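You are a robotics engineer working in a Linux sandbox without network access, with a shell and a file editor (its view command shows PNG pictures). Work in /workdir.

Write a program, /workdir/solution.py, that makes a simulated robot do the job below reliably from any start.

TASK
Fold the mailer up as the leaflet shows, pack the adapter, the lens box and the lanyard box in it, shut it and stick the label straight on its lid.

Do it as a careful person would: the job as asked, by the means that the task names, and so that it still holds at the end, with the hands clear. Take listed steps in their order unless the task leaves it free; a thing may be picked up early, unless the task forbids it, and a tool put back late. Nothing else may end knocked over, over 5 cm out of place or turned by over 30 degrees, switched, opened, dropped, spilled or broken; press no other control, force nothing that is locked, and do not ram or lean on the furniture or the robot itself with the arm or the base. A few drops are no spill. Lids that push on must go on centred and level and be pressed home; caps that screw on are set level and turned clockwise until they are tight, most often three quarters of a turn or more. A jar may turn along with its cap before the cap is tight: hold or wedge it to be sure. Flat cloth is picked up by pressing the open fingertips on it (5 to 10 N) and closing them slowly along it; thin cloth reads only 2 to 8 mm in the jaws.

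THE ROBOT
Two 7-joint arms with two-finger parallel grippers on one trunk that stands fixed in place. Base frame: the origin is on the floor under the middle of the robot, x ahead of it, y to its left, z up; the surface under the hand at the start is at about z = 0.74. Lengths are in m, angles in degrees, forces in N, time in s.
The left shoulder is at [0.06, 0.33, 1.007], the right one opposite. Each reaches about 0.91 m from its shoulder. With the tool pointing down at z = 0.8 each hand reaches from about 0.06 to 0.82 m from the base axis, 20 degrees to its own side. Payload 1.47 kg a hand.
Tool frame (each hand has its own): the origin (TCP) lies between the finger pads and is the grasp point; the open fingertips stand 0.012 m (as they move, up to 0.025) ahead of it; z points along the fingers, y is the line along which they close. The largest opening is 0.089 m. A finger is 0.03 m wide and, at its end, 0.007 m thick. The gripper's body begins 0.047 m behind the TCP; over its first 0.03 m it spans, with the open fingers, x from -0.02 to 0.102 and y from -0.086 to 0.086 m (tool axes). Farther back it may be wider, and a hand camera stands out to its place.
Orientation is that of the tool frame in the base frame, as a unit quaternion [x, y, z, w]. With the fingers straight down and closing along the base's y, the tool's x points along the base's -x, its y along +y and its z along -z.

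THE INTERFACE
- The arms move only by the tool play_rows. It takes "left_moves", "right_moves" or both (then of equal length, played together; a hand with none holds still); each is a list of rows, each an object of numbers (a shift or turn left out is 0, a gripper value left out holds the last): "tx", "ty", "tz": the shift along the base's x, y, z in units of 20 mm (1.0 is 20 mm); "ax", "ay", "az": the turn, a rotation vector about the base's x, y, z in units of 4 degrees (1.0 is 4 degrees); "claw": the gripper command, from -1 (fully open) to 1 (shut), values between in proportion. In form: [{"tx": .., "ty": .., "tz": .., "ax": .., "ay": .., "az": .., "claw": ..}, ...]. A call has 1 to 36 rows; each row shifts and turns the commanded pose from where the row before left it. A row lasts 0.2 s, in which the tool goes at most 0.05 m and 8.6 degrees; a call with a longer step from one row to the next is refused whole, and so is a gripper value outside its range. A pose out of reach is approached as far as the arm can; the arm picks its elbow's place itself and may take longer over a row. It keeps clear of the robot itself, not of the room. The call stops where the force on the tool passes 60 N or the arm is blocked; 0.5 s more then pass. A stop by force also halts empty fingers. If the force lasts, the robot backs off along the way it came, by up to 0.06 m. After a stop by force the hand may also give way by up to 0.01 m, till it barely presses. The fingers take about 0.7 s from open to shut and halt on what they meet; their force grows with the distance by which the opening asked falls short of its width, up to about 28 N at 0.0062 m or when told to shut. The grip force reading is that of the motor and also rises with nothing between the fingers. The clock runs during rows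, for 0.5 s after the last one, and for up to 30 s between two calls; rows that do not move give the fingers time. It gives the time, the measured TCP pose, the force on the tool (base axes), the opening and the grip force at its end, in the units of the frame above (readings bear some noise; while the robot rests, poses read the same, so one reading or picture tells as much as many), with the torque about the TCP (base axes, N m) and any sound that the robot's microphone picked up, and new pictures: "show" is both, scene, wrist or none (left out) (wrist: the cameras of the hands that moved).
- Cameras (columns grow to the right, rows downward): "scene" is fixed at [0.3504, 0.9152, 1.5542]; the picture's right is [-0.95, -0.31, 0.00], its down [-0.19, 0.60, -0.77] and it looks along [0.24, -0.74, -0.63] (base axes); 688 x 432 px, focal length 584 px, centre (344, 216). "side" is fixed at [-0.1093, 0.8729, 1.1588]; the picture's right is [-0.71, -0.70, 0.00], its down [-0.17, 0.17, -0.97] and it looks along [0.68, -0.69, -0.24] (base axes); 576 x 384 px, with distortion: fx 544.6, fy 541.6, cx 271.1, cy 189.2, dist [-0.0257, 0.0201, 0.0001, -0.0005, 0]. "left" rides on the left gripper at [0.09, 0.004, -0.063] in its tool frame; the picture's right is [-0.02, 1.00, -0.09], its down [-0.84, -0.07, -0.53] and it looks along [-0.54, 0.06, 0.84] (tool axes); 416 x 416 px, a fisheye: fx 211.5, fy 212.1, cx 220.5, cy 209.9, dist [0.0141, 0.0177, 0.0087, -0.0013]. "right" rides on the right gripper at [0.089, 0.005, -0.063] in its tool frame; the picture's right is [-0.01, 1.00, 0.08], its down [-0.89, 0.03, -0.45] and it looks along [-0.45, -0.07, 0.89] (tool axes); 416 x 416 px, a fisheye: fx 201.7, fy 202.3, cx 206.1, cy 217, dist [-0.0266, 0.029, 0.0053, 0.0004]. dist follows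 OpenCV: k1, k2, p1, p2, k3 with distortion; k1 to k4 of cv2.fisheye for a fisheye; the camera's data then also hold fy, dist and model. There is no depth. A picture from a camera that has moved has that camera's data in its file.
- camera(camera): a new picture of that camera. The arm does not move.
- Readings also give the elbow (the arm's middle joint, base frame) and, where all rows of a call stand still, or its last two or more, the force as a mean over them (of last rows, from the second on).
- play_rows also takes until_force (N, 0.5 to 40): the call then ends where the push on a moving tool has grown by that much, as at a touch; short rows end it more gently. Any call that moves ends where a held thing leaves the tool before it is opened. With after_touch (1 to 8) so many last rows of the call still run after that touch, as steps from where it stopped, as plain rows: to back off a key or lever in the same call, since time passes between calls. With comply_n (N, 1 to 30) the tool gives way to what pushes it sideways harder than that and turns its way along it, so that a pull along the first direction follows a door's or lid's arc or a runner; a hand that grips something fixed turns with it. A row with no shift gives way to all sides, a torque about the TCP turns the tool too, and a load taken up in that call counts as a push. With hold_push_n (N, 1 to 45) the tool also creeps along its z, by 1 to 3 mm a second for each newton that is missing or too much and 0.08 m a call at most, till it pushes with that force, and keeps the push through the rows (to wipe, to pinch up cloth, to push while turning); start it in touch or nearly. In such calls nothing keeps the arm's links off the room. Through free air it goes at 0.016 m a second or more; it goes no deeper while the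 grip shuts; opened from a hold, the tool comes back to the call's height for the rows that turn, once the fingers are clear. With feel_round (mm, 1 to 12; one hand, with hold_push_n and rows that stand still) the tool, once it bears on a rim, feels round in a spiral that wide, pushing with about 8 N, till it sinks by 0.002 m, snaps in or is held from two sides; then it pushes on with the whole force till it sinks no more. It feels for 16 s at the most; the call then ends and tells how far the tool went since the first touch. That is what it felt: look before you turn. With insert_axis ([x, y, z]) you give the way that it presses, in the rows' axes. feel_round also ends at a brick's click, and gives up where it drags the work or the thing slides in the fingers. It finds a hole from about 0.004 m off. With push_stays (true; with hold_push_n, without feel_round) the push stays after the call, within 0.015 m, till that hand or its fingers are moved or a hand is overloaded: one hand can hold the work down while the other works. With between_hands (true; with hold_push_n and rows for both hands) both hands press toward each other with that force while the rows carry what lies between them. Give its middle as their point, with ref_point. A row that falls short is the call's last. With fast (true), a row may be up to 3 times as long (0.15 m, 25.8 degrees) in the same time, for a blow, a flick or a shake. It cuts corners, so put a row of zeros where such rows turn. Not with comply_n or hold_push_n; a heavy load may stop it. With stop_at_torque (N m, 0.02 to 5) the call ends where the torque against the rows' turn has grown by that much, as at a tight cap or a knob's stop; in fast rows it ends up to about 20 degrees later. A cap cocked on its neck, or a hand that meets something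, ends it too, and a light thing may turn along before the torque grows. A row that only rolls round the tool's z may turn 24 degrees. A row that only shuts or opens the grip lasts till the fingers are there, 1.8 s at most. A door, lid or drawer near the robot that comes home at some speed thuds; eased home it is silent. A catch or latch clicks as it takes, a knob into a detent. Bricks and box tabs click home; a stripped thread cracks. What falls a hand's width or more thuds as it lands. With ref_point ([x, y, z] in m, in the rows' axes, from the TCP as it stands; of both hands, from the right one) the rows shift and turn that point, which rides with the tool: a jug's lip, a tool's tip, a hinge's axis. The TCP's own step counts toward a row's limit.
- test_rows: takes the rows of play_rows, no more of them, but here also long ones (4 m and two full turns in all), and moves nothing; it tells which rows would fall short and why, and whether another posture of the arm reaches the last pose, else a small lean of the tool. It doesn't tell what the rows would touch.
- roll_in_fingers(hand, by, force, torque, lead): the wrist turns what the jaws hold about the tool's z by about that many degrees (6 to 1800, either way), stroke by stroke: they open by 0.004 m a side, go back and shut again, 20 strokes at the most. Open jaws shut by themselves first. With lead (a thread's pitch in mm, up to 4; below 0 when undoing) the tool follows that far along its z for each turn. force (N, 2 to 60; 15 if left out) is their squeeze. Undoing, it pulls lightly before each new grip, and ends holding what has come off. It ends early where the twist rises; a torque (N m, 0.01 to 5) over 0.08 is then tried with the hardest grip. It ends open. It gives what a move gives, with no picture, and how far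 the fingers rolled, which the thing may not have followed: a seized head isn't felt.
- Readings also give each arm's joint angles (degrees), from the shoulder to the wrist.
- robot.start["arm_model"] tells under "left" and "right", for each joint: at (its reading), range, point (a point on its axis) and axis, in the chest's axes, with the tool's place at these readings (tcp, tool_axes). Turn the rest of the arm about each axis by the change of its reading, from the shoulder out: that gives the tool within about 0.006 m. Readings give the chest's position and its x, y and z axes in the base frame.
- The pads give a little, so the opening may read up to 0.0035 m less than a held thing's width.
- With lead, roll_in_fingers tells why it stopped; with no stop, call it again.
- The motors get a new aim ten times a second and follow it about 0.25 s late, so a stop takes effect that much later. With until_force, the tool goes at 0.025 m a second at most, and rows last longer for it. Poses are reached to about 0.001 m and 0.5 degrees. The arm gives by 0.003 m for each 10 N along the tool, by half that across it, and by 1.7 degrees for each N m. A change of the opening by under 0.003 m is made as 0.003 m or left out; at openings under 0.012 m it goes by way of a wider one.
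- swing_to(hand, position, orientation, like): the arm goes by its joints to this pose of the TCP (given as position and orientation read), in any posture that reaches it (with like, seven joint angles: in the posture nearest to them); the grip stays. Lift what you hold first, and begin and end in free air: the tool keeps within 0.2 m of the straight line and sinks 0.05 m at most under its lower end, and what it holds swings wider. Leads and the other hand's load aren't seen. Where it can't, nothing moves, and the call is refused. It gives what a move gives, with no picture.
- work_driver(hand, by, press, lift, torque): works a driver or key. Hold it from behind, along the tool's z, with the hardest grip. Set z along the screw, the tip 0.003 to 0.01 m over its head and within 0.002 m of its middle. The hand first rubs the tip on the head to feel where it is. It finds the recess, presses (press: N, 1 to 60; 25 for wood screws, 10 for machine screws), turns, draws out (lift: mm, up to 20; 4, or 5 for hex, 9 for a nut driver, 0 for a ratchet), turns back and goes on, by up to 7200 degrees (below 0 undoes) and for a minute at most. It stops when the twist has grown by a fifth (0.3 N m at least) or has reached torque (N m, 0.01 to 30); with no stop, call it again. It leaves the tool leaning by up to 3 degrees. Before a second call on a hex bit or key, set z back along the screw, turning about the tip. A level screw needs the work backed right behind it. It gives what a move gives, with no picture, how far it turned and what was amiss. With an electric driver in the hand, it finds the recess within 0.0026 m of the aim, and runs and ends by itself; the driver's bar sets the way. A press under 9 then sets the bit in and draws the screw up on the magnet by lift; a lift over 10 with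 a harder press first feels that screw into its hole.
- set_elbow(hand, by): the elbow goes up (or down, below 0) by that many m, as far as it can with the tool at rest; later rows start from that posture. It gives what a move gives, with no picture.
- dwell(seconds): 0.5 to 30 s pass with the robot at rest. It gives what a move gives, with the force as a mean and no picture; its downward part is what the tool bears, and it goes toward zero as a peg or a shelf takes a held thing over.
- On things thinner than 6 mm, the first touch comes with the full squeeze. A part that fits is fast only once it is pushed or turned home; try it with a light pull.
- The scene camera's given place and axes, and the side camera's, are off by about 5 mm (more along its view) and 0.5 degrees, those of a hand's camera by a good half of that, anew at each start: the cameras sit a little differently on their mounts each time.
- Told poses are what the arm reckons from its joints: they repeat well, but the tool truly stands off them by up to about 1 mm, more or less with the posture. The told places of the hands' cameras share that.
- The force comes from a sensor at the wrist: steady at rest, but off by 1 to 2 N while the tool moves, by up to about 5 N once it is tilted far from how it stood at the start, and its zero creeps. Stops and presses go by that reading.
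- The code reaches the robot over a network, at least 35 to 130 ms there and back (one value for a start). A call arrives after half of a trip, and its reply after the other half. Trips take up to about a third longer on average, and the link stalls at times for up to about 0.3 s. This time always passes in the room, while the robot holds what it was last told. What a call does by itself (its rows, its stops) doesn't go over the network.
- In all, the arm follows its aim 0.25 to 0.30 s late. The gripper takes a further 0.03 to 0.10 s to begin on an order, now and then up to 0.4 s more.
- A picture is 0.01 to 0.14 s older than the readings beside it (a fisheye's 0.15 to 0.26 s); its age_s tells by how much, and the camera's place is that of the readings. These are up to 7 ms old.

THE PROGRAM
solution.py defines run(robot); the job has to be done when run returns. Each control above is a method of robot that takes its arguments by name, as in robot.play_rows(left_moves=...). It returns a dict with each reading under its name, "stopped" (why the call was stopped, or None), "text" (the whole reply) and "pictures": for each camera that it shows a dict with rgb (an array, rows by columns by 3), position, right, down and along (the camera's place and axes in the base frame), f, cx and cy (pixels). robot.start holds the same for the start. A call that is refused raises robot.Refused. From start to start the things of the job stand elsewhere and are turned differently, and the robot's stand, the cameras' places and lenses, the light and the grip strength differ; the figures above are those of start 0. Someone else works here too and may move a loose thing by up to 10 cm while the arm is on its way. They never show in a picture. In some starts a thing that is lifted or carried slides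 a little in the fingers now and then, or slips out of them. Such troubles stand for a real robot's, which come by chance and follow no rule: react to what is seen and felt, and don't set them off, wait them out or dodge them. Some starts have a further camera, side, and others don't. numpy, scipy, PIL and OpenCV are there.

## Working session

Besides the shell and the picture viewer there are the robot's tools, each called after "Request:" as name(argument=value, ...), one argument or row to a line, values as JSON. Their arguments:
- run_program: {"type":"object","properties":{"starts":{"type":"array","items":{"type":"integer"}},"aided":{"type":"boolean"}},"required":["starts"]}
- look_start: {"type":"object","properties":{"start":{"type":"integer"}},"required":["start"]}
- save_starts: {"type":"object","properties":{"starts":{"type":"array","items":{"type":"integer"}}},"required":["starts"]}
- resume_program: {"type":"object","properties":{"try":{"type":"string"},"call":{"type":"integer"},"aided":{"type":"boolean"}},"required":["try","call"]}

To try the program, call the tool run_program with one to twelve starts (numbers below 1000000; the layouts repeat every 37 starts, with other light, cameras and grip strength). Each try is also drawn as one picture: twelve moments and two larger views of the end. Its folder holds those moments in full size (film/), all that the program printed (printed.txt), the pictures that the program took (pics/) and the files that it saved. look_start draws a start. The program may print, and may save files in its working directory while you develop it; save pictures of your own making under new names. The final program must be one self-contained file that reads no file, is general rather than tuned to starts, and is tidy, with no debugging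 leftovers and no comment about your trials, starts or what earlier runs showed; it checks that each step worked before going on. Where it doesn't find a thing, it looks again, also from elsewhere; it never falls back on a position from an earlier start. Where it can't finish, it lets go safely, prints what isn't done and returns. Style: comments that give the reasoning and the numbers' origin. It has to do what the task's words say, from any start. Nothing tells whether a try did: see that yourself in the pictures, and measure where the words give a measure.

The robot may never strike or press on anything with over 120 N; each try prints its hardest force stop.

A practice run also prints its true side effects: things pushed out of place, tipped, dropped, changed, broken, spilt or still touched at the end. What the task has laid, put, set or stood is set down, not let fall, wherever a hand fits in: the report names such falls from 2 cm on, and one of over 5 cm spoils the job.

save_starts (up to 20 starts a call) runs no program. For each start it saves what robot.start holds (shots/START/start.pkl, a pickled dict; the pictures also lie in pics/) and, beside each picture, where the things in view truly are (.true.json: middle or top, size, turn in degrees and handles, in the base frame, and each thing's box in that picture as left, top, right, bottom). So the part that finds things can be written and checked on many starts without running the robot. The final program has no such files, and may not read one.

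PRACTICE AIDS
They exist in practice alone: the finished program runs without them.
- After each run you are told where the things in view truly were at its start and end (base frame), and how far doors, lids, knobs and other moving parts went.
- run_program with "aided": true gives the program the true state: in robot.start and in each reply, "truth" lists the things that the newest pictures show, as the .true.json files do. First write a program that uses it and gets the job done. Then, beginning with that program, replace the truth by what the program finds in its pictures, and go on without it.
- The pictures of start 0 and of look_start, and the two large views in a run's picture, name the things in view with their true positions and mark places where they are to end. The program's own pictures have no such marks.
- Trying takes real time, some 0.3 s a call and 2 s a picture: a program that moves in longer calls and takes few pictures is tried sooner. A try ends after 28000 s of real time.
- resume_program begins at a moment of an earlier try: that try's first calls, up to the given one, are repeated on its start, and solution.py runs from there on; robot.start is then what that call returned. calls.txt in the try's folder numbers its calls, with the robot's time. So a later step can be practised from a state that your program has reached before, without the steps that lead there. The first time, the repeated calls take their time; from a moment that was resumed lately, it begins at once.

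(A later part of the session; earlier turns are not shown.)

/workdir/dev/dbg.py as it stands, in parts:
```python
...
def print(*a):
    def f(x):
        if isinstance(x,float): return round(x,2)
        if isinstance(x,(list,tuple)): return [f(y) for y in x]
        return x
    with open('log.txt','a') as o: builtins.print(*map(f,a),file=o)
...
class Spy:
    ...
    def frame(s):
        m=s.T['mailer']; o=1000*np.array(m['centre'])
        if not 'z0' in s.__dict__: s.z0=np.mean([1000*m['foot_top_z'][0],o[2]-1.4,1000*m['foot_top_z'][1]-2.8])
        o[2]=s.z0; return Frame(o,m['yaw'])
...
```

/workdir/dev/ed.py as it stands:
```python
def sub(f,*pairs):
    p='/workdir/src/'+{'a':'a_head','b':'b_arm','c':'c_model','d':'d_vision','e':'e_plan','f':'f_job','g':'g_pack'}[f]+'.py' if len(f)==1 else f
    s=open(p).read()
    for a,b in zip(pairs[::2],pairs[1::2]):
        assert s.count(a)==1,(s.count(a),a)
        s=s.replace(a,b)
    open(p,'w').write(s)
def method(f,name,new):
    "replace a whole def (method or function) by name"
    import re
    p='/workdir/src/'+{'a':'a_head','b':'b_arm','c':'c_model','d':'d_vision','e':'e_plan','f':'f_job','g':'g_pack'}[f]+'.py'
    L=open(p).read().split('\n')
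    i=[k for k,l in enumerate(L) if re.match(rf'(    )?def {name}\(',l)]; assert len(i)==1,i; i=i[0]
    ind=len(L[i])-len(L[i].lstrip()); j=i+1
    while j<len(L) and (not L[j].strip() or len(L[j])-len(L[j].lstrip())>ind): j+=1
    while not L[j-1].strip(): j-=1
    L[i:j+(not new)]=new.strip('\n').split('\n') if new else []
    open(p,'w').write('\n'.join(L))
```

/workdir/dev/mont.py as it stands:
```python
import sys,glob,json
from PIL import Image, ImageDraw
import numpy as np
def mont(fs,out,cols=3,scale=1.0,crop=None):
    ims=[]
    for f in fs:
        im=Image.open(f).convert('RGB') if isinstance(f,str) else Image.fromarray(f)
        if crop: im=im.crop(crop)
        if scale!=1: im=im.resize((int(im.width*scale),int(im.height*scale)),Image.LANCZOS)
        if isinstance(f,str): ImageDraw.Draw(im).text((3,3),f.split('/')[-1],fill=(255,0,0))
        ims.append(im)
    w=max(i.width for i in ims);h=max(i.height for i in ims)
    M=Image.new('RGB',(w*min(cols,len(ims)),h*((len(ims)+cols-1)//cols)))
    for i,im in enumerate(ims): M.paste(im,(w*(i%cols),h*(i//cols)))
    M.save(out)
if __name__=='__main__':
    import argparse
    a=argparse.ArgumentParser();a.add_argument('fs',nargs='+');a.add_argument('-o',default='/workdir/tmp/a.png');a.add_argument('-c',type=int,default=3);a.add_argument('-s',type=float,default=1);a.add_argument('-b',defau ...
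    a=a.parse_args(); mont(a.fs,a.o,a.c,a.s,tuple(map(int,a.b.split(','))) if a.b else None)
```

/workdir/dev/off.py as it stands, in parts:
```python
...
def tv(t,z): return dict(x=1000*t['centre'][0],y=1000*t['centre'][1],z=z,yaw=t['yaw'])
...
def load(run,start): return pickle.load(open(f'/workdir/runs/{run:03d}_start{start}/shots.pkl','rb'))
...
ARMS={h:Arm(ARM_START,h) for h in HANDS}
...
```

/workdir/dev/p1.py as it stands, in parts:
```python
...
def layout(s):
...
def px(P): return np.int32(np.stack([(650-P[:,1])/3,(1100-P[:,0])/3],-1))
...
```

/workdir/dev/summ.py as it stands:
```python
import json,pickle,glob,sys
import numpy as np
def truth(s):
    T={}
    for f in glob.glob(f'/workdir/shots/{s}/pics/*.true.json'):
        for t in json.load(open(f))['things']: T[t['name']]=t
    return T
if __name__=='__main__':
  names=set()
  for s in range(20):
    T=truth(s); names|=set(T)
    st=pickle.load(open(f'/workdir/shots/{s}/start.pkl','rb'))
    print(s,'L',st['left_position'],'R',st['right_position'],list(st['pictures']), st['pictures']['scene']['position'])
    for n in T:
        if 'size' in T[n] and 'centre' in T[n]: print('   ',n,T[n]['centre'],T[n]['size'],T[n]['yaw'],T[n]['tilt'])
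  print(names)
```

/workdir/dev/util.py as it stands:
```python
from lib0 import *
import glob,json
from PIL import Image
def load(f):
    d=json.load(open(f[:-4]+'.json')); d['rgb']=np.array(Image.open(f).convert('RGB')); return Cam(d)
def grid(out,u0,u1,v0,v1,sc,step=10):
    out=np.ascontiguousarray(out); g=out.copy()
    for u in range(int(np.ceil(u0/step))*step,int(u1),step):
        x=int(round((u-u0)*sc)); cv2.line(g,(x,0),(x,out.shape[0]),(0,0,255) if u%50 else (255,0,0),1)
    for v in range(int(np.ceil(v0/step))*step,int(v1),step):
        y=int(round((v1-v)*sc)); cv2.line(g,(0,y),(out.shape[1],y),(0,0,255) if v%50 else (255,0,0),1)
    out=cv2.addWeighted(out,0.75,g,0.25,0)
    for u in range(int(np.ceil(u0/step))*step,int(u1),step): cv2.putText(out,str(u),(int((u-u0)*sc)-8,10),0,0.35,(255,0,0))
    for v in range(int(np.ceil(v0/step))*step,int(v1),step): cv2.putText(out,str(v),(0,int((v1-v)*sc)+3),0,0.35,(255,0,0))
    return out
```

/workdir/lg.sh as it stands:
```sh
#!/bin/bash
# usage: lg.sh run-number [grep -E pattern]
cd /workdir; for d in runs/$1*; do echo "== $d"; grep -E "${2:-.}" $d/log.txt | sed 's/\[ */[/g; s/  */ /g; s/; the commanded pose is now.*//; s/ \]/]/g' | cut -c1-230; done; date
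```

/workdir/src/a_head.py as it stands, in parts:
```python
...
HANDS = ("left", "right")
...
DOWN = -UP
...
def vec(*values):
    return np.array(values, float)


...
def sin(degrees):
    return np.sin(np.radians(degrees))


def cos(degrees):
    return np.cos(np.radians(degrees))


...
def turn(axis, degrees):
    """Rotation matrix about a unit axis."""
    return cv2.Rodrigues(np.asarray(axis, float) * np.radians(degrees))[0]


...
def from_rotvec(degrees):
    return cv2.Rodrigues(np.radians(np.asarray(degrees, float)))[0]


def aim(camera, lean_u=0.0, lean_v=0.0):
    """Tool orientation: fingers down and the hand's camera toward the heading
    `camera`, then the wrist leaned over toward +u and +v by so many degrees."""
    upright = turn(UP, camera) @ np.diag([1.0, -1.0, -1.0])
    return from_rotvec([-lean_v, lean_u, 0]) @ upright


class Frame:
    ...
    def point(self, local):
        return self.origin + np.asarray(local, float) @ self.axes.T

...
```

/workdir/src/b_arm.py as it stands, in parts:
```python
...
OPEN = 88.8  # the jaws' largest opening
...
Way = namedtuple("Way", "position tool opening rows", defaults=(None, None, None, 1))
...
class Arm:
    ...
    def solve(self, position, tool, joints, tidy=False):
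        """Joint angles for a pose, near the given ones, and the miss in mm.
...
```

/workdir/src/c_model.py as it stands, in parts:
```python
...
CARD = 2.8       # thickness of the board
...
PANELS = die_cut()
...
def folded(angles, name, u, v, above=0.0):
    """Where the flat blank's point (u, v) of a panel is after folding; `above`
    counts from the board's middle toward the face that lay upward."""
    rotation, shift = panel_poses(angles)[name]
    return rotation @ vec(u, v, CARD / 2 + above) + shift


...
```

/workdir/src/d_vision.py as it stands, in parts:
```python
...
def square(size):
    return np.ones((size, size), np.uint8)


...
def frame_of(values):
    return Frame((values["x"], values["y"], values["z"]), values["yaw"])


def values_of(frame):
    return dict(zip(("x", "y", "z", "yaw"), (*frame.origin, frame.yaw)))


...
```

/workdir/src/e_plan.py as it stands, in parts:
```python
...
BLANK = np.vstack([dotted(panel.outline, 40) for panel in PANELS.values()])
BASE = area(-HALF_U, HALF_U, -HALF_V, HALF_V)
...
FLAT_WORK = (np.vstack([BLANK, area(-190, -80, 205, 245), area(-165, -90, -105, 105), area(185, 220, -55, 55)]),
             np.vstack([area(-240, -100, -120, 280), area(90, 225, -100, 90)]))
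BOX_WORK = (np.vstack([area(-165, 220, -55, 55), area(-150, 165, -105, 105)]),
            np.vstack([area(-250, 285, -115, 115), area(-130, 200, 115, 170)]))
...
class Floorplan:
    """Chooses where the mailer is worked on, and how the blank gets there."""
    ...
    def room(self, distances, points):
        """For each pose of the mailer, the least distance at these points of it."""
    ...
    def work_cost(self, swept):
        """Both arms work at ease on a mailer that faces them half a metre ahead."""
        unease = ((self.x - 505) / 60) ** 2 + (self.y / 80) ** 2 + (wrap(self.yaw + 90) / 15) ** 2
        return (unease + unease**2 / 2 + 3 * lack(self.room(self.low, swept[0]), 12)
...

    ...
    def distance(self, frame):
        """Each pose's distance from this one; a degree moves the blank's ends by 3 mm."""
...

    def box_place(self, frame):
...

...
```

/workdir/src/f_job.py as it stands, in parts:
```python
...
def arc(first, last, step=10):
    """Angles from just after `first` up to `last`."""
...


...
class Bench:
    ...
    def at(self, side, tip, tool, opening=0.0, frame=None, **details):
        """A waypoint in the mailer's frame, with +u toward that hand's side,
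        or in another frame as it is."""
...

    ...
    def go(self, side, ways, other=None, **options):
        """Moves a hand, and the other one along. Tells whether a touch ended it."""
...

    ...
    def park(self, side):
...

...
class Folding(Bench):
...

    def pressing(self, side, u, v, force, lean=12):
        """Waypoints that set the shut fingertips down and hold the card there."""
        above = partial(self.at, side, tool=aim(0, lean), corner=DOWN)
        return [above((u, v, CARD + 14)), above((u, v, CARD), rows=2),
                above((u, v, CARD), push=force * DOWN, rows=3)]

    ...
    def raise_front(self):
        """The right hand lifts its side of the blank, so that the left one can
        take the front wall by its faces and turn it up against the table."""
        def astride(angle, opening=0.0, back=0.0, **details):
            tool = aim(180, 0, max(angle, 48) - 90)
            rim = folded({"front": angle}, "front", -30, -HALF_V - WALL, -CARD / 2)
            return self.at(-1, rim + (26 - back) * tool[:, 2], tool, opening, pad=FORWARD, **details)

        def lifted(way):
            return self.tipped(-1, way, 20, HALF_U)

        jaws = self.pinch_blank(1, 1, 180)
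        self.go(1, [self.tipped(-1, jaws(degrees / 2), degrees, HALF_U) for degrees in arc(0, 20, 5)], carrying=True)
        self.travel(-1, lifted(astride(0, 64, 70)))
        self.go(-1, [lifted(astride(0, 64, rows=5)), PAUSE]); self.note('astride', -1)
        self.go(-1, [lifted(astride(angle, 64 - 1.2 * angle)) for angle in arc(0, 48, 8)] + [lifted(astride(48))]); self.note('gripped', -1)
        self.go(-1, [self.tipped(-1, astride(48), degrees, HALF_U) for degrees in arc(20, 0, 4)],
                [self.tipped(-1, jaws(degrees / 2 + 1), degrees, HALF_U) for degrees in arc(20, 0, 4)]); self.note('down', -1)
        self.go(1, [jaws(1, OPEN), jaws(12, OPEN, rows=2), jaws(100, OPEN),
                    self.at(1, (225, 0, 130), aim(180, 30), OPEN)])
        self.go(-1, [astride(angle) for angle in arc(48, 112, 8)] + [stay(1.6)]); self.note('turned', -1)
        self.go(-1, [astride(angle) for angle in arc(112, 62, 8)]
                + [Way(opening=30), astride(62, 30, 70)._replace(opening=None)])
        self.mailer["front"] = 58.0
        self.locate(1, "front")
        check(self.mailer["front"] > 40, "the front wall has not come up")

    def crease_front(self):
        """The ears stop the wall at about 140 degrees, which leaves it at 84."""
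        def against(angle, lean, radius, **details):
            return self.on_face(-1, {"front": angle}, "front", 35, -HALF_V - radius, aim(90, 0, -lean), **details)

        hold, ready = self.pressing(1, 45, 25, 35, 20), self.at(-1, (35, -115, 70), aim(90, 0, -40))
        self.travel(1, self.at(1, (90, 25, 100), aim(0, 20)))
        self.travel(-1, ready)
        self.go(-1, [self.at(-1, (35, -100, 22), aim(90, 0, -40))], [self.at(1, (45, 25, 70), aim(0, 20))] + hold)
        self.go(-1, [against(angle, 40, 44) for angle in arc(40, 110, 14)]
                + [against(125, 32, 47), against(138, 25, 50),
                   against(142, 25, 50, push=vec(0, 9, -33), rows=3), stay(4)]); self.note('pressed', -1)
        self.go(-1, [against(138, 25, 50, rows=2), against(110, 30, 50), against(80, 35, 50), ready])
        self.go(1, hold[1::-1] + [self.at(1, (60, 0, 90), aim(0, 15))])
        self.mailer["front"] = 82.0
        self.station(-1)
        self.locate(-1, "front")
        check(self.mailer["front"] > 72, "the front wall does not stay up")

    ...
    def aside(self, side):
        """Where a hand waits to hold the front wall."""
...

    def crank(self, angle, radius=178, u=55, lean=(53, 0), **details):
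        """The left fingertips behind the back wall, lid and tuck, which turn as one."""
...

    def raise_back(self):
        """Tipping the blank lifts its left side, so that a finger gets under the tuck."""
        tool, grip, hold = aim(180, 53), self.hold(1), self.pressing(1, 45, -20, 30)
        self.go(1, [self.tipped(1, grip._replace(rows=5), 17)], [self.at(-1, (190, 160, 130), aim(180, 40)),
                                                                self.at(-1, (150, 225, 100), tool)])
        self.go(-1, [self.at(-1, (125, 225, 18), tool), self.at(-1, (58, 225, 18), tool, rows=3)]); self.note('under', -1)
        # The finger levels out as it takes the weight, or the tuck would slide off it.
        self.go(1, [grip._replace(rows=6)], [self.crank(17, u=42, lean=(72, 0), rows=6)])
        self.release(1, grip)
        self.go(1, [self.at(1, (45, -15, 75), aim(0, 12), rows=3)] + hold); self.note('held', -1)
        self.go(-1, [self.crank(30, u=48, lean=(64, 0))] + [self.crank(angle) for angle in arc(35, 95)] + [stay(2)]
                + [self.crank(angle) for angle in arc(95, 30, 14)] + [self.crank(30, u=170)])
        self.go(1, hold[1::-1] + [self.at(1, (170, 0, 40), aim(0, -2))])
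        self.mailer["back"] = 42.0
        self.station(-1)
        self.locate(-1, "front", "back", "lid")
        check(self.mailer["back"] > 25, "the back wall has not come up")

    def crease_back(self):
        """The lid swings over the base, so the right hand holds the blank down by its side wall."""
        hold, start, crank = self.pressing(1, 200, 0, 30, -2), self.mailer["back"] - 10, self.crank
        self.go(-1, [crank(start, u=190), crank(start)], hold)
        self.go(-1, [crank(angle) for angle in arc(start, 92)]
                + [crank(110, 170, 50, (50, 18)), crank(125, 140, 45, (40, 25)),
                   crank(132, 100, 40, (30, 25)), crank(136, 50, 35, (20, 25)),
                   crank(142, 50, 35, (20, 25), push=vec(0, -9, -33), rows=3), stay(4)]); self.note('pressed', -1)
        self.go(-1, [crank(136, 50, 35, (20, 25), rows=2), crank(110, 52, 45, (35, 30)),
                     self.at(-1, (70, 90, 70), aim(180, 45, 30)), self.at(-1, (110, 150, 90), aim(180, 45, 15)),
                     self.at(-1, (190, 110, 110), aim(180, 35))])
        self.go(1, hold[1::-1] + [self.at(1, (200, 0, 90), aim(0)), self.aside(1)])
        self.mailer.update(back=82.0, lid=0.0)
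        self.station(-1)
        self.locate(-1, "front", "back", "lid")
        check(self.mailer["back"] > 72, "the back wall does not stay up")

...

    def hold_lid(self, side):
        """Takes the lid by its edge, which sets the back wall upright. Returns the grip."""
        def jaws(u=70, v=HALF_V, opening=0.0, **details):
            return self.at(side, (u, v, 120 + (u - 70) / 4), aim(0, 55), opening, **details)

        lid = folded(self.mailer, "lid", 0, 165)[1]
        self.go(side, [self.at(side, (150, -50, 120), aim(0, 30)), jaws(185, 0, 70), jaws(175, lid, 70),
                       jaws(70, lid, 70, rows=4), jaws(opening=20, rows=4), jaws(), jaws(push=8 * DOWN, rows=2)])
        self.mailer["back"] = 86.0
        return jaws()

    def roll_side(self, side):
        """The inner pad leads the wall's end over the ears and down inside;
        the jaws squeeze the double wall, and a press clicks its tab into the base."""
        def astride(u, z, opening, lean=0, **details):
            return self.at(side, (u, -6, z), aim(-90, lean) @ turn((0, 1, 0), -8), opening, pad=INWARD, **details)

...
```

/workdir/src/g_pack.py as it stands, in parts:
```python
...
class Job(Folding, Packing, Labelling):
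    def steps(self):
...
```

```bash
cd /workdir && ./lg.sh 066 | grep -v "swing\|astride\|gripped\| down \|turned\|touch"
```

```text
== runs/066_start0
## 0 find the things call 0 t=0
## 1 lay the blank ready call 41 t=68
 45 loc r m0.97/159 mv [0 0 0] d[-0.7 -0.8 -0.2] t0 
 47 pinch R [201 0 0] w84.0 [0 -1 4] d[-0.7 -0.8 -0.2] t0 
 51 loc r m0.97/167 mv [0 0 0] d[0.3 -1.1 0.] t0 
 pose [554.9 -15.3 739.9] -89.96
## 2 raise the front wall call 52 t=90
 56 loc r m0.97/158 mv [0 0 0] d[0.5 -0.9 0.] t0 
 58 pinch R [204 0 0] w84.0 [0 -1 3] d[0.5 -0.9 0.] t0 
 74 loc r m0.97/321 mv [-3 -4 1] d[-0.3 -0.3 0.1] t0 F=57(57) 
## 3 crease the front wall call 74 t=127
 81 pressed L [-39 -21 16] w0.0 [4 -1 11] R [32 23 7] w0.0 [2 -4 35] d[-0.4 -1.3 0.1] t0 F=153 LFE=-51 RFE=-51 
 87 loc l m0.92/250 mv [0 0 0] d[-0.1 -0.4 -0.] t0 F=86(85) LFE=-23 RFE=-23 
## 4 raise the back wall call 87 t=162
 91 under L [-64 226 18] w0.0 [0 -1 0] d[-5.1 0.7 -0.] t17 F=90 RFE=-23 RO=10 
 95 held L [-52 223 37] w0.0 [-1 -1 -1] R [29 -18 6] w0.0 [-1 2 30] d[-3.1 -0.4 -0.] t1 B=12 LFE=-23 lid=9 RFE=-23 
 101 loc l m0.85/175 mv [1 -3 2] d[-0.9 -0.2 0.1] t0 RFE=-23 
 limits LJ4min=21
## 5 crease the back wall call 101 t=191
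 105 pressed L [-23 11 27] w0.0 [0 5 24] R [207 0 2] w0.0 [1 -3 31] d[-0.9 -0.2 0.1] t0 B=151 F=78 LBE=-36 RBE=-36 
 111 loc l m0.66/151 mv [-3 0 0] d[-3.4 0.1 0.2] t0 LBE=-15 LFE=-23 RFE=-23 
## 6 fold the left side call 111 t=213
 117 loc l m0.74/151 mv [3 0 0] d[-0.9 -0.2 0.3] t0 LBE=-15 LFE=-23 RFE=-23 
 120 loc l m0.72/134 mv [1 0 0] d[-1. 0.1 0.4] t0 B=83(85) F=89(87) lid=-0(-4) RBE=-15 RFE=-23 
 123 front ear L [-75 -24 26] w0.0 [-1 0 1] R [46 -46 24] w3.2 [1 -1 7] d[0. 1.1 0.4] t0 LBE=-15 LFE=149 RFE=-23 
 126 back ear L [-76 29 26] w0.0 [-1 -1 0] R [46 -47 24] w3.2 [0 -1 7] d[-1. 0.1 0.4] t0 B=74 LBE=137 LFE=83 RFE=-23 
 129 loc l m0.90/145 mv [0 0 0] d[0. 0.2 0.5] t0 B=73(75) F=89(87) lid=-0(-4) RBE=-15 RFE=-23 
ears [86, 78]
 132 under L [-196 -11 50] w0.0 [-1 -1 0] d[-5. 0.5 0.5] t17 RBE=-13 RFE=-23 RO=10 
 134 90 L [-104 -10 92] w0.0 [-1 -1 0] R [46 -47 24] w2.9 [0 0 8] d[0. 0.2 0.5] t0 LFE=89 LI=5 LO=87 LT=5 RFE=-23 
 137 loc l m0.91/149 mv [0 0 0] d[0.1 0.3 0.4] t0 B=73(75) F=89(87) LI=1(-1) LT=1(1) RBE=-13 RFE=-23 
 141 loc l m0.93/169 mv [5 -6 0] d[-0.5 -0.6 -0.3] t0 B=85(86) lid=6(4) RBE=-13 RFE=-23 
 144 45 L [-104 -6 91] w55.7 [-3 -1 1] R [67 51 120] w2.9 [1 -1 9] d[-0.5 -0.6 -0.3] t0 LBE=90 LFE=90 LI=14 LO=90 LT=26 RBE=-13 
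 146 130 L [-82 -7 36] w46.7 [0 0 2] R [67 51 120] w2.9 [0 -1 10] d[-0.5 -0.6 -0.3] t0 LBE=90 LFE=90 LI=44 LO=90 LT=96 
 148 seat L [-90 -7 26] w9.6 [-1 -5 14] R [67 51 120] w2.9 [-1 -1 9] d[0.5 -0.6 -0.3] t0 LBE=90 LFE=90 LI=111 LO=90 LT=69 
 [149] play_rows: ['heard: click']
 150 home L [-89 -6 62] w0.0 [0 0 18] R [67 50 120] w3.2 [0 -2 10] d[0.5 -0.6 -0.3] t0 LBE=89 LFE=89 LI=84 LO=90 LT=95 RBE=-13 
 153 loc l m0.91/128 mv [-1 2 0] d[-0.2 0.4 -0.3] t3 B=88(87) LT=95 lid=5(1) RBE=-13 RFE=-23 
## 7 fold the right side call 155 t=289
 162 loc r m0.74/205 mv [-1 -2 0] d[-0.9 -1.3 -0.4] t0 LT=95 RBE=-13 RFE=-23 
 165 loc r m0.68/160 mv [0 0 0] d[-0.5 -1.4 -0.2] t0 B=88(88) F=89(88) LI=84 LT=95 lid=1(0) 
 168 loc r m0.68/156 mv [1 -1 0] d[-0.1 -0.5 0.2] t0 B=88(88) F=89(88) LI=84 LT=95 lid=1(0) 
 171 front ear L [-46 -47 25] w2.9 [0 -1 8] R [75 -24 24] w0.0 [1 0 -1] d[-0.1 -0.5 0.2] t0 LI=84 LT=95 RBE=-13 RFE=149 
 174 back ear L [-46 -47 24] w3.2 [1 0 7] R [76 24 24] w0.0 [0 -2 0] d[0.8 -2.5 -0.8] t0 LI=84 LT=95 RBE=148 RFE=83 
 177 loc r m0.89/166 mv [-1 0 0] d[-0.6 -1. 0.1] t0 B=90(89) F=89(88) LI=84 LT=95 lid=1(0) 
ears [84, 84]
 180 under R [197 -10 47] w0.0 [0 -1 0] d[5.4 -1. 0.1] t17 LI=84 LT=95 
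 182 90 L [-45 -48 25] w2.9 [0 0 7] R [104 -9 90] w0.0 [1 -1 0] d[-0.6 -1. 0.1] t1 LI=84 LT=95 RI=5 RO=88 RT=5 
 185 loc r m0.84/182 mv [0 0 0] d[-0.6 -1. 0.1] t1 B=90(90) F=89(88) LI=84 LT=95 lid=1(0) RI=1(-3) 
 188 45 L [-46 -48 25] w2.9 [0 0 8] R [102 -6 89] w56.0 [2 -1 1] d[-0.6 -1. 0.1] t1 LI=84 LT=95 RFE=90 RI=13 RO=90 RT=30 
 190 130 L [-46 -48 24] w2.9 [-1 0 8] R [80 -6 34] w46.4 [-1 -1 2] d[-0.6 -1. 0.1] t0 LI=84 LT=95 RBE=90 RFE=90 RI=42 RO=90 RT=99 
 192 seat L [-45 -48 24] w3.2 [1 0 7] R [91 -6 22] w9.6 [1 -6 12] d[-0.6 -1. 0.1] t0 LI=85 LT=94 RBE=90 RFE=90 RI=112 RO=90 RT=68 
 [193] play_rows: ['heard: click']
 194 home L [-46 -48 24] w2.9 [1 0 6] R [88 -6 62] w0.0 [1 -3 23] d[-1.6 -1. 0.1] t0 LI=85 LT=94 RFE=90 RI=85 RO=90 RT=94 
 197 loc r m0.92/130 mv [1 0 0] d[-1. -1.5 0.1] t0 B=90(89) F=89(88) LI=85 LT=94 lid=1(1) 
 pose [554.5 -1. 739.9] -89.88
DONE 371.3 550.19
== runs/066_start24
## 0 find the things call 0 t=0
## 1 lay the blank ready call 42 t=76
 46 loc r m0.97/232 mv [0 0 0] d[-0.4 -1.2 -0.5] t0 
 48 pinch R [-203 0 0] w84.2 [1 -1 3] d[-0.4 -1.2 -0.5] t0 
 52 loc r m0.98/235 mv [1 0 0] d[0.7 -1.2 0.2] t0 
 pose [524.8 -150.7 745.7] -89.78
## 2 raise the front wall call 53 t=100
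 57 loc r m0.95/154 mv [0 1 0] d[0.3 0.3 0.3] t0 
 59 pinch R [204 0 0] w84.2 [0 -2 4] d[0.3 0.3 0.3] t0 
 [71] play_rows: ['left hand out of reach, approached as far as the arm can: row 9 (row 9: the arm is stretched; short by 0.005 m and 5.0 degrees)']
FAILED Trouble('out of reach in row 9')
 74 fail L [31 -39 32] w2.6 [0 0 2] d[0.3 -1.7 0.3] t3 F=104 
== runs/066_start3
## 0 find the things call 0 t=0
## 1 lay the blank ready call 40 t=69
 44 loc r m0.96/148 mv [-1 1 0] d[0.2 0.9 -0.5] t0 
 46 pinch R [204 -1 0] w84.0 [1 0 3] d[0.2 0.9 -0.5] t0 
 50 loc r m0.97/156 mv [0 -2 0] d[0.7 0.2 0.2] t0 
 pose [493.2 15.3 739.8] -89.8
## 2 raise the front wall call 51 t=89
 55 loc r m0.95/149 mv [0 0 0] d[0.6 0. 0.3] t0 
 57 pinch R [204 0 0] w84.0 [0 0 2] d[0.6 0. 0.3] t0 
 73 loc r m0.97/250 mv [-2 -3 1] d[0.5 -0.4 0.1] t0 F=57(57) 
 limits LJ4=162
## 3 crease the front wall call 73 t=126
 80 pressed L [-32 -28 19] w0.0 [4 -1 13] R [32 22 7] w0.0 [-1 2 33] d[1.9 -7.3 4.1] t0 F=144 LFE=-22 RFE=-22 
 87 loc l m0.91/289 mv [-1 3 -4] d[-0.2 -0.3 -0.1] t0 F=82(81) LFE=-8 RFE=-8 
## 4 raise the back wall call 87 t=161
 91 under L [-65 226 18] w0.0 [0 0 0] d[-6.3 0.4 -0.1] t17 F=90 RBE=4 RFE=-11 RO=10 
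 95 held L [-51 224 38] w0.0 [-1 0 -1] R [26 -20 5] w0.0 [0 1 29] d[-5.3 0.5 -0.1] t0 B=13 LFE=-8 lid=9 RFE=-8 
 101 loc l m0.83/235 mv [4 -5 2] d[-1.3 -0.3 -0.3] t0 LFE=-8 RFE=-8 
## 5 crease the back wall call 101 t=192
 105 pressed L [-19 31 22] w0.0 [0 3 14] R [207 -2 2] w0.0 [1 -2 30] d[1.6 21.7 -6.3] t0 B=138 RFE=-8 
 111 loc l m0.83/219 mv [1 -24 7] d[-1.6 -0.3 -0.4] t0 RFE=-8 
## 6 fold the left side call 111 t=214
 117 loc l m0.84/206 mv [0 0 0] d[-1.8 -0. -0.4] t0 LFE=-8 RFE=-8 
 120 loc l m0.84/159 mv [1 -1 0] d[-1. 0.2 -0.5] t0 B=76(76) F=89(87) lid=1(1) RFE=-8 
 123 front ear L [-75 -23 26] w0.0 [-1 1 0] R [44 -48 24] w3.1 [0 -1 8] d[-1. 0.2 -0.5] t0 LFE=148 RFE=-8 
 126 back ear L [-75 35 26] w0.0 [-1 -1 0] R [45 -47 24] w3.1 [0 0 6] d[-2.1 -0.8 0.5] t0 B=64 LBE=138 LFE=85 RFE=-8 
 129 loc l m0.95/169 mv [1 0 0] d[0. 0. -0.5] t0 B=64(66) F=88(87) RFE=-8 
ears [86, 78]
 132 under L [-196 -13 49] w0.0 [1 0 0] R [49 -47 46] w2.9 [-1 0 5] d[-7.1 -1.4 0.5] t14 RFE=-8 RT=9 
 134 90 L [-103 -11 92] w0.0 [-1 0 0] R [44 -47 24] w2.9 [0 0 7] d[-1.1 -0.9 0.5] t0 LFE=89 LI=4 LO=88 LT=5 RFE=-8 
 137 loc l m0.90/189 mv [0 0 0] d[-0.1 -0.5 0.3] t0 B=64(66) F=88(87) LI=1(0) LT=1(1) RFE=-8 
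 152 loc l m0.63/249 mv [13 -12 1] d[15.2 20.1 0.3] t9 B=65(86) LO=44(48) lid=33(2) 
 155 45 L [-90 16 91] w56.9 [-2 0 0] R [71 79 118] w3.1 [1 1 6] d[10.4 21.6 0.3] t4 LBE=97 LFE=112 LI=12 LO=94 LT=33 lid=33 
 157 130 L [-72 16 41] w49.9 [-5 -1 12] R [70 77 119] w3.1 [2 1 7] d[8.2 19.8 0.3] t0 B=58 LBE=95 LFE=106 LI=44 LO=93 LT=82 lid=32 
 159 seat L [-90 17 27] w10.1 [-9 -3 17] R [69 76 119] w3.1 [8 2 8] d[2.3 18.4 -0.7] t0 B=59 LBE=90 LFE=90 LI=102 LO=90 LT=78 lid=31 
 161 home L [-79 9 53] w0.0 [1 0 5] R [70 77 118] w3.1 [-1 1 7] d[11.8 19.6 1.3] t0 F=80 LBE=89 LFE=89 LI=99 LO=89 LT=80 lid=33 
 164 loc l m0.83/236 mv [-11 -23 -1] d[0.1 -1.6 0.5] t2 B=59(55) LT=80 lid=33(34) 
## 7 fold the right side call 166 t=317
 174 loc r m0.75/190 mv [-4 -6 -4] d[0.8 -0.7 -0.2] t0 LI=99 LT=80 RFE=-8 
 177 loc r m0.77/149 mv [0 -2 1] d[0.5 -2.4 0.5] t2 B=64(63) F=91(90) LI=99 LT=80 lid=16(18) 
 180 loc r m0.82/141 mv [-1 2 0] d[-0.2 1. -0.3] t0 B=64(64) F=89(87) LI=99 LT=80 
 183 front ear L [-45 -47 25] w3.1 [0 0 8] R [73 -24 26] w0.0 [0 1 0] d[-0.2 2. -0.3] t0 LI=99 LT=80 RFE=150 
 186 back ear L [-45 -47 24] w3.1 [0 1 7] R [74 42 26] w0.0 [-1 0 1] d[0.8 0. -1.3] t0 LI=99 LT=80 RBE=143 RFE=86 
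 189 loc r m0.84/172 mv [0 0 0] d[-0.4 0.8 -0.3] t0 B=60(61) F=89(87) LI=99 LT=80 
ears [86, 80]
 192 under R [193 -10 50] w0.0 [-1 0 0] d[4.6 0.8 -0.3] t18 LI=99 LT=80 
 194 90 L [-44 -47 25] w2.9 [-1 0 10] R [101 -10 93] w0.0 [0 0 1] d[0.6 0.8 -0.3] t0 LI=99 LT=80 RFE=89 RI=4 RO=89 RT=5 
 197 loc r m0.82/185 mv [0 0 0] d[-0.6 0.6 -0.2] t0 B=61(62) F=88(87) LI=99 LT=80 RI=1(-2) RT=1(1) 
 200 45 L [-44 -48 25] w2.9 [-2 1 10] R [100 -7 92] w55.7 [2 -1 1] d[1.4 -0.4 -0.2] t0 LI=99 LT=80 RBE=90 RFE=90 RI=12 RO=90 RT=29 
 202 130 L [-44 -47 24] w2.9 [0 0 8] R [78 -6 37] w46.8 [1 0 3] d[0.4 0.6 -0.2] t0 LI=99 LT=80 RBE=90 RFE=90 RI=39 RO=90 RT=98 
 [203] play_rows: ['heard: click']
 204 seat L [-44 -48 24] w3.1 [-2 1 7] R [90 -6 26] w10.1 [3 -3 16] d[1.4 -0.4 -0.2] t0 LI=99 LT=80 RBE=90 RFE=90 RI=100 RO=90 RT=80 
 206 home L [-44 -48 23] w2.9 [0 1 7] R [87 -6 62] w0.0 [0 1 17] d[0.4 0.6 -0.2] t0 LI=99 LT=80 RBE=89 RFE=89 RI=84 RO=90 RT=95 
 209 loc r m0.86/139 mv [0 -1 0] d[-0. 0.7 -0.2] t0 B=61(63) F=89(88) LI=99 LT=80 RI=84 
 pose [480.7 17. 739.8] -90.19
DONE 402.1 620.43
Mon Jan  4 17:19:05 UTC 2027
```

```bash
cd /workdir/dev; cat > poses.py <<'E'
"work poses of all layouts -> tmp/poses.pkl"
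from p1 import *
out={}
for s in range(37):
    try: T,M,tray,feeder,label,im=layout(s)
    except KeyError as e: print(s,e); continue
    g=np.median(im[150:200,150:280].reshape(-1,3)[np.ptp(im[150:200,150:280].reshape(-1,3),axis=1)<50],axis=0)
    h=cv2.cvtColor(np.float32(im/g),cv2.COLOR_RGB2HSV); m=np.uint8((abs(h[...,0]-43)<23)&(h[...,1]>0.4)&(h[...,2]>.3)); b=np.zeros_like(m)
    for p in PANELS.values(): cv2.fillPoly(b,[px(M.point(p.outline))],1)
    m[cv2.dilate(b,square(11))>0]=0; m[160:]=0; q=np.argwhere(cv2.medianBlur(m,3)); q=np.stack([1100-3*q[:,0],650-3*q[:,1]],-1)
    leaf=[np.vstack([q+35*vec(cos(a),sin(a)) for a in range(0,360,45)])] if len(q) else []
    P=Floorplan(tray,[feeder,label]+leaf,np.vstack([tray,feeder,M.point(BLANK*0.9)]),{-1:vec(60,330),1:vec(60,-330)})
    a=np.argmin(P.work_cost(FLAT_WORK)+0.01*P.work_cost(BOX_WORK)); F=P.frame(a,M.origin[2]); B=P.box_place(F); b=np.argmin(P.distance(B))
    rooms=lambda W,n:[int(P.room(d,w).flat[n]) for d,w in((P.low,W[0]),(P.tall,W[1]),(P.table,BASE))]
    out[s]=(values_of(F),values_of(B),T); print(s,F.origin[:2],F.yaw,rooms(FLAT_WORK,a),B.origin[:2],B.yaw,rooms(BOX_WORK,b))
pickle.dump(out,open('/workdir/tmp/poses.pkl','wb'))
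E
python poses.py | sed 's/\. / /g; s/  */ /g' | paste - -
```

```text
0 [555 0.] -90.0 [35, 15, 18] [555 0.] -90.0 [81, 21, 18]	1 'picking tray'
2 'picking tray'	3 [495 15.] -90.0 [71, 45, 42] [495 30.] -90.0 [101, 12, 44]
4 [510 0.] -90.0 [24, 17, 27] [510 0.] -90.0 [65, 21, 27]	5 'picking tray'
6 [510 45.] -82.5 [12, 18, 18] [540 45.] -97.5 [55, 12, 25]	7 [450 -30.] -97.5 [20, 12, 21] [465 30.] -105.0 [3, 9, 21]
8 'picking tray'	9 'picking tray'
10 'picking tray'	11 [555 135.] -75.0 [12, 6, 4] [555 165.] -97.5 [21, 3, 3]
12 [525 0.] -67.5 [24, 9, 6] [510 75.] -90.0 [15, 20, 21]	13 [480 15.] -82.5 [42, 24, 39] [495 45.] -82.5 [75, 15, 51]
14 [ 585 -135.] -105.0 [3, 63, 15] [ 585 -105.] -105.0 [10, 31, 6]	15 [495 150.] -75.0 [18, 12, 16] [510 210.] -82.5 [51, 6, 39]
16 [540 -60.] -97.5 [10, 51, 42] [525 -45.] -97.5 [29, 30, 27]	17 [510 15.] -75.0 [21, 9, 12] [525 15.] -82.5 [75, 51, 30]
18 [540 105.] -75.0 [24, 24, 18] [525 135.] -82.5 [51, 6, 13]	19 [540 0.] -90.0 [63, 32, 27] [540 0.] -90.0 [99, 33, 27]
20 [570 0.] -90.0 [12, 30, 15] [585 15.] -90.0 [46, 12, 27]	21 [510 -30.] -90.0 [15, 56, 29] [510 -30.] -90.0 [63, 57, 29]
22 'picking tray'	23 [ 480 -135.] -90.0 [9, 52, 21] [495 -90.] -90.0 [9, 78, 39]
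24 'picking tray'	25 [525 30.] -82.5 [42, 15, 20] [525 30.] -82.5 [95, 8, 20]
26 [465 0.] -82.5 [39, 12, 55] [480 45.] -90.0 [69, 10, 84]	27 [ 555 -105.] -82.5 [12, 13, 20] [555 -60.] -82.5 [15, 9, 27]
28 [555 60.] -75.0 [15, 18, 6] [555 120.] -82.5 [75, 12, 21]	29 [495 -45.] -82.5 [12, 18, 12] [510 0.] -90.0 [56, 21, 27]
30 'picking tray'	31 [510 75.] -82.5 [18, 12, 84] [510 135.] -82.5 [20, 13, 84]
32 'picking tray'	33 'picking tray'
34 [525 60.] -90.0 [12, 24, 31] [525 105.] -90.0 [75, 9, 27]	35 'picking tray'
36 [570 60.] -90.0 [9, 15, 16] [570 60.] -90.0 [66, 21, 16]	
```

```bash
cd /workdir/dev && python - <<'E'
from ed import *
method('f','pressing','''
    def pressing(self, side, u, v, force, lean=12, opening=0.0):
        """Waypoints that set the fingertips down and hold the card there."""
        above = partial(self.at, side, tool=aim(0, lean), opening=opening, corner=DOWN)
        return [above((u, v, CARD + 14)), above((u, v, CARD), rows=2), above((u, v, CARD), push=force, rows=3)]
''')
sub('f','self.pressing(1, 45, 25, 35, 20)','self.pressing(1, 45, 25, vec(0, -4, -35), 20)','self.pressing(1, 45, -20, 30)','self.pressing(1, 45, -20, 30 * DOWN)',
'arc(48, 112, 8)','arc(48, 100, 8)','''[astride(angle) for angle in arc(112, 62, 8)]
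                + [Way(opening=30), astride(62, 30, 70)._replace(opening=None)])
        self.mailer["front"] = 58.0''','''[astride(angle) for angle in arc(100, 56, 8)]
                + [Way(opening=30), astride(56, 30, 70)._replace(opening=None)])
        self.mailer["front"] = 52.0''')
sub('f','''        hold, start, crank = self.pressing(1, 200, 0, 30, -2), self.mailer["back"] - 10, self.crank''','''        hold, start, crank = self.pressing(1, 190, 0, vec(0, 5, -35), 12, 62), self.mailer["back"] - 10, self.crank''',
'''crank(125, 140, 45, (40, 25)),
                   crank(132, 100, 40, (30, 25)), crank(136, 50, 35, (20, 25)),
                   crank(142, 50, 35, (20, 25), push''','''crank(125, 140, 10, (40, 25)),
                   crank(132, 100, -35, (30, 25)), crank(136, 50, -45, (20, 25)),
                   crank(142, 50, -45, (20, 25), push''','''[crank(136, 50, 35, (20, 25), rows=2), crank(110, 52, 45, (35, 30)),''','''[crank(136, 50, -45, (20, 25), rows=2), crank(110, 52, -40, (35, 30)),
                     self.at(-1, (-30, 85, 65), aim(180, 40, 30)),''',
'self.at(1, (170, 0, 40), aim(0, -2))','self.at(1, (175, 0, 40), aim(0, 12), 62)','[self.at(1, (200, 0, 90), aim(0)), self.aside(1)]','[self.at(1, (200, 0, 90), aim(0, 12), 62), self.aside(1)]')
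method('f','hold_lid','''
    def hold_lid(self, side):
        """Takes the lid by its edge, bears down so that the mailer can't slide,
        and sets the back wall upright. Returns the grip."""
        def jaws(back, u=70, opening=0.0, lid=0.0, **details):
            tip = folded({"back": back, "lid": lid}, "lid", u, 165 + (u - 70) / 4)
            return self.at(side, tip, turn((1, 0, 0), back + lid - 90) @ aim(0, 55), opening, **details)

        now = partial(jaws, self.mailer["back"], lid=self.mailer["lid"])
        self.go(side, [self.at(side, (150, -50, 120), aim(0, 30)), self.at(side, (185, 0, 150), aim(0, 55), 50),
                       now(175, 50), now(70, 50, rows=4), now(), now(push=15 * DOWN, rows=2)]
                + [jaws(back, push=15 * DOWN, rows=2) for back in arc(self.mailer["back"], 90, 5)])
        self.mailer.update(back=86.0, lid=5.0)
        return jaws(90)
''')
E
cat > mock.py <<'E'
"reach check: mock.py first last [layouts]"
from off import *
import builtins
START=pickle.load(open('/workdir/shots/0/start.pkl','rb')); POSES=pickle.load(open('/workdir/tmp/poses.pkl','rb'))
POSES[24]=(dict(x=525,y=-150,z=746,yaw=-90),dict(x=525,y=-105,z=746,yaw=-90),truth(24))
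class Robot:
    class Refused(Exception): pass
    def __init__(s):
        s.start=START; s.r=dict(START,stopped=None,text=''); s.t=0; s.log={}; s.trace=[]
        s.p={h:1000*np.array(START[h+'_position']) for h in HANDS}; s.R={h:Rotation.from_quat(START[h+'_orientation']).as_matrix() for h in HANDS}; s.q={h:np.array(START[h+'_joint angles']) for h in HANDS}; s.w=dict.fromkeys(HANDS,OPEN)
    def out(s):
        for h in HANDS: s.r.update({h+'_position':s.p[h]/1000,h+'_orientation':Rotation.from_matrix(s.R[h]).as_quat(),h+'_joint angles':s.q[h],h+'_gripper_width':s.w[h]/1000})
        return dict(s.r)
    def play_rows(s,**k):
        f=sys._getframe(); w=[]
        while f:
            if f.f_code.co_filename.endswith(('f_job.py','g_pack.py')) and f.f_code.co_name not in('go','travel'): w.append(f'{f.f_code.co_name}:{f.f_lineno}')
            f=f.f_back
        n=max(len(k.get(h+'_moves',[])) for h in HANDS); s.t+=0.2*n+0.6
        for i in range(n):
          for h in HANDS:
            if h+'_moves' not in k: continue
            r=k[h+'_moves'][i]; d=vec(r['tx'],r['ty'],r['tz'],r['ax'],r['ay'],r['az'])
            if 'claw' in r: s.w[h]=(1-r['claw'])/2*OPEN
            if np.abs(d).max()<1e-6: continue
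            s.p[h]=s.p[h]+20*d[:3]; s.R[h]=from_rotvec(4*d[3:])@s.R[h]; q,m=ARMS[h].solve(s.p[h],s.R[h],s.q[h]); s.q[h]=q
            for key,val,lim in(('miss',m,1),('J7',abs(q[6]),170),('J4',q[3],168)):
                if val>lim: K=f'{w[0]} {h[0].upper()}{key}'; s.log[K]=max(s.log.get(K,0),int(val))
          s.trace.append((w[0],dict(s.p),dict(s.R),dict(s.w)))
        return s.out()
    def swing_to(s,hand,position,orientation,like): s.q[hand]=np.array(like); s.t+=2; return s.out()
    def dwell(s,seconds): s.t+=seconds; return s.out()
def check(*a): pass
def print(*a): pass
def flap_angle(*a): return 85
class Mock(Job):
    def note(s,*a): pass
    def look(s,side): return None
    def locate(s,*a,**k): return None
def job(s):
    F,B,T=POSES[s]; R=Robot(); J=Mock(R); J.mailer={**dict.fromkeys(PANELS,0.0),**F}; J.T=T
    class P: box_place=lambda f:frame_of(B)
    J.plan=P; J.feeder=tv(T['label'],F['z']); J.park(1); J.park(-1); return J,R
if __name__=='__main__':
    a,b=map(int,sys.argv[1:3])
    for s in map(int,sys.argv[3:]) if sys.argv[3:] else POSES:
        J,R=job(s)
        if a>7: J.mailer.update(POSES[s][1],front=89,back=89)
        for n,f in J.steps()[a:b+1]: f()
        builtins.print(s,[int(POSES[s][a>7][k]) for k in('x','y','yaw')],int(R.t),'; '.join(f'{k} {v}' for k,v in R.log.items()))
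E
time python mock.py 2 7 0 3 7 11 12 14 15 20 23 24 27 36
```

```text
Traceback (most recent call last):
  File "/workdir/dev/mock.py", line 49, in <module>
    for n,f in J.steps()[a:b+1]: f()
                                 ~^^
  File "/workdir/src/f_job.py", line 267, in raise_front
    jaws = self.pinch_blank(1, 1, 180)
  File "/workdir/src/f_job.py", line 232, in pinch_blank
    check(80 < self.hands.opening(HAND[side]) < 86.5, "the blank's side wall is not in the jaws")
    ~~~~~^^^^^^^^^^^^^^^^^^^^^^^^^^^^^^^^^^^^^^^^^^^^^^^^^^^^^^^^^^^^^^^^^^^^^^^^^^^^^^^^^^^^^^^^
  File "/workdir/src/f_job.py", line 22, in check
    raise Trouble(trouble)
off.Trouble: the blank's side wall is not in the jaws

real	0m0.479s
user	0m0.631s
sys	0m0.048s
```

```bash
cd /workdir/dev && sed -i 's/^from off import \*/exec(open("\/workdir\/dev\/off.py").read())/' mock.py && time python mock.py 2 7 0 3 7 11 12 14 15 20 23 24 27 36
```

```text
0 [555, 0, -90] 254 raise_back:327 Lmiss 22; raise_back:329 Lmiss 73; raise_back:331 Lmiss 162; crease_back:350 Lmiss 108; fold_ears:380 LJ7 181; fold_ears:381 LJ7 182; fold_ears:380 RJ7 181; fold_ears:381 RJ7 182
3 [495, 15, -90] 254 fold_ears:380 LJ7 186; fold_ears:381 LJ7 189; fold_ears:380 RJ7 186; fold_ears:381 RJ7 189
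7 [450, -30, -97] 254 raise_front:269 LJ4 168; fold_ears:380 LJ7 188; fold_ears:381 LJ7 190; fold_ears:380 RJ7 198; fold_ears:381 RJ7 201
11 [555, 135, -75] 256 fold_ears:380 LJ7 188; fold_ears:381 LJ7 191; fold_ears:380 RJ7 189; fold_ears:381 RJ7 191
12 [525, 0, -67] 254 fold_ears:380 LJ7 199; fold_ears:381 LJ7 201; fold_ears:380 RJ7 187; fold_ears:381 RJ7 189
14 [585, -135, -105] 280 raise_front:276 Lmiss 7; raise_back:327 Lmiss 863; raise_back:329 Lmiss 847; raise_back:331 Lmiss 814; raise_back:334 Lmiss 832; station:79 Lmiss 831; station:79 LJ7 271; crease_back:345 Lmiss 825; crease_back:346 Lmiss 747; crease_back:350 Lmiss 839; fold_ears:380 RJ7 185; fold_ears:381 RJ7 187
15 [495, 150, -75] 254 raise_front:269 LJ4 172; fold_ears:380 LJ7 190; fold_ears:381 LJ7 194; roll_side:424 LJ7 171
20 [570, 0, -90] 254 raise_back:327 Lmiss 24; raise_back:329 Lmiss 218; raise_back:331 Lmiss 239; raise_back:334 Lmiss 21; station:79 Lmiss 23; crease_back:345 Lmiss 10; crease_back:350 Lmiss 204; fold_ears:380 LJ7 179; fold_ears:381 LJ7 180; fold_ears:380 RJ7 176; fold_ears:381 RJ7 177
23 [480, -135, -90] 252 fold_ears:380 LJ7 188; fold_ears:381 LJ7 190; fold_ears:380 RJ7 187; fold_ears:381 RJ7 189; roll_side:424 RJ7 178; roll_side:425 RJ7 175
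24 [525, -150, -90] 255 raise_back:329 Lmiss 74; raise_back:331 Lmiss 72; crease_back:346 Lmiss 238; crease_back:350 Lmiss 290; fold_ears:380 LJ7 182; fold_ears:381 LJ7 183; fold_ears:380 RJ7 183; fold_ears:381 RJ7 184; roll_side:424 RJ7 180; roll_side:425 RJ7 177
27 [555, -105, -82] 254 crease_back:346 Lmiss 134; crease_back:350 Lmiss 80; fold_ears:380 LJ7 185; fold_ears:381 LJ7 187; fold_ears:380 RJ7 172; fold_ears:381 RJ7 171; roll_side:424 RJ7 174; roll_side:425 RJ7 172
36 [570, 60, -90] 256 raise_back:327 Lmiss 82; raise_back:329 Lmiss 224; raise_back:331 Lmiss 238; raise_back:334 Lmiss 87; station:79 Lmiss 200; crease_back:345 Lmiss 94; crease_back:350 Lmiss 108; fold_ears:380 LJ7 180; fold_ears:381 LJ7 180; roll_side:424 LJ7 172; roll_side:425 LJ7 170; fold_ears:380 RJ7 177; fold_ears:381 RJ7 178
real	0m10.950s
user	0m11.124s
sys	0m0.024s
```

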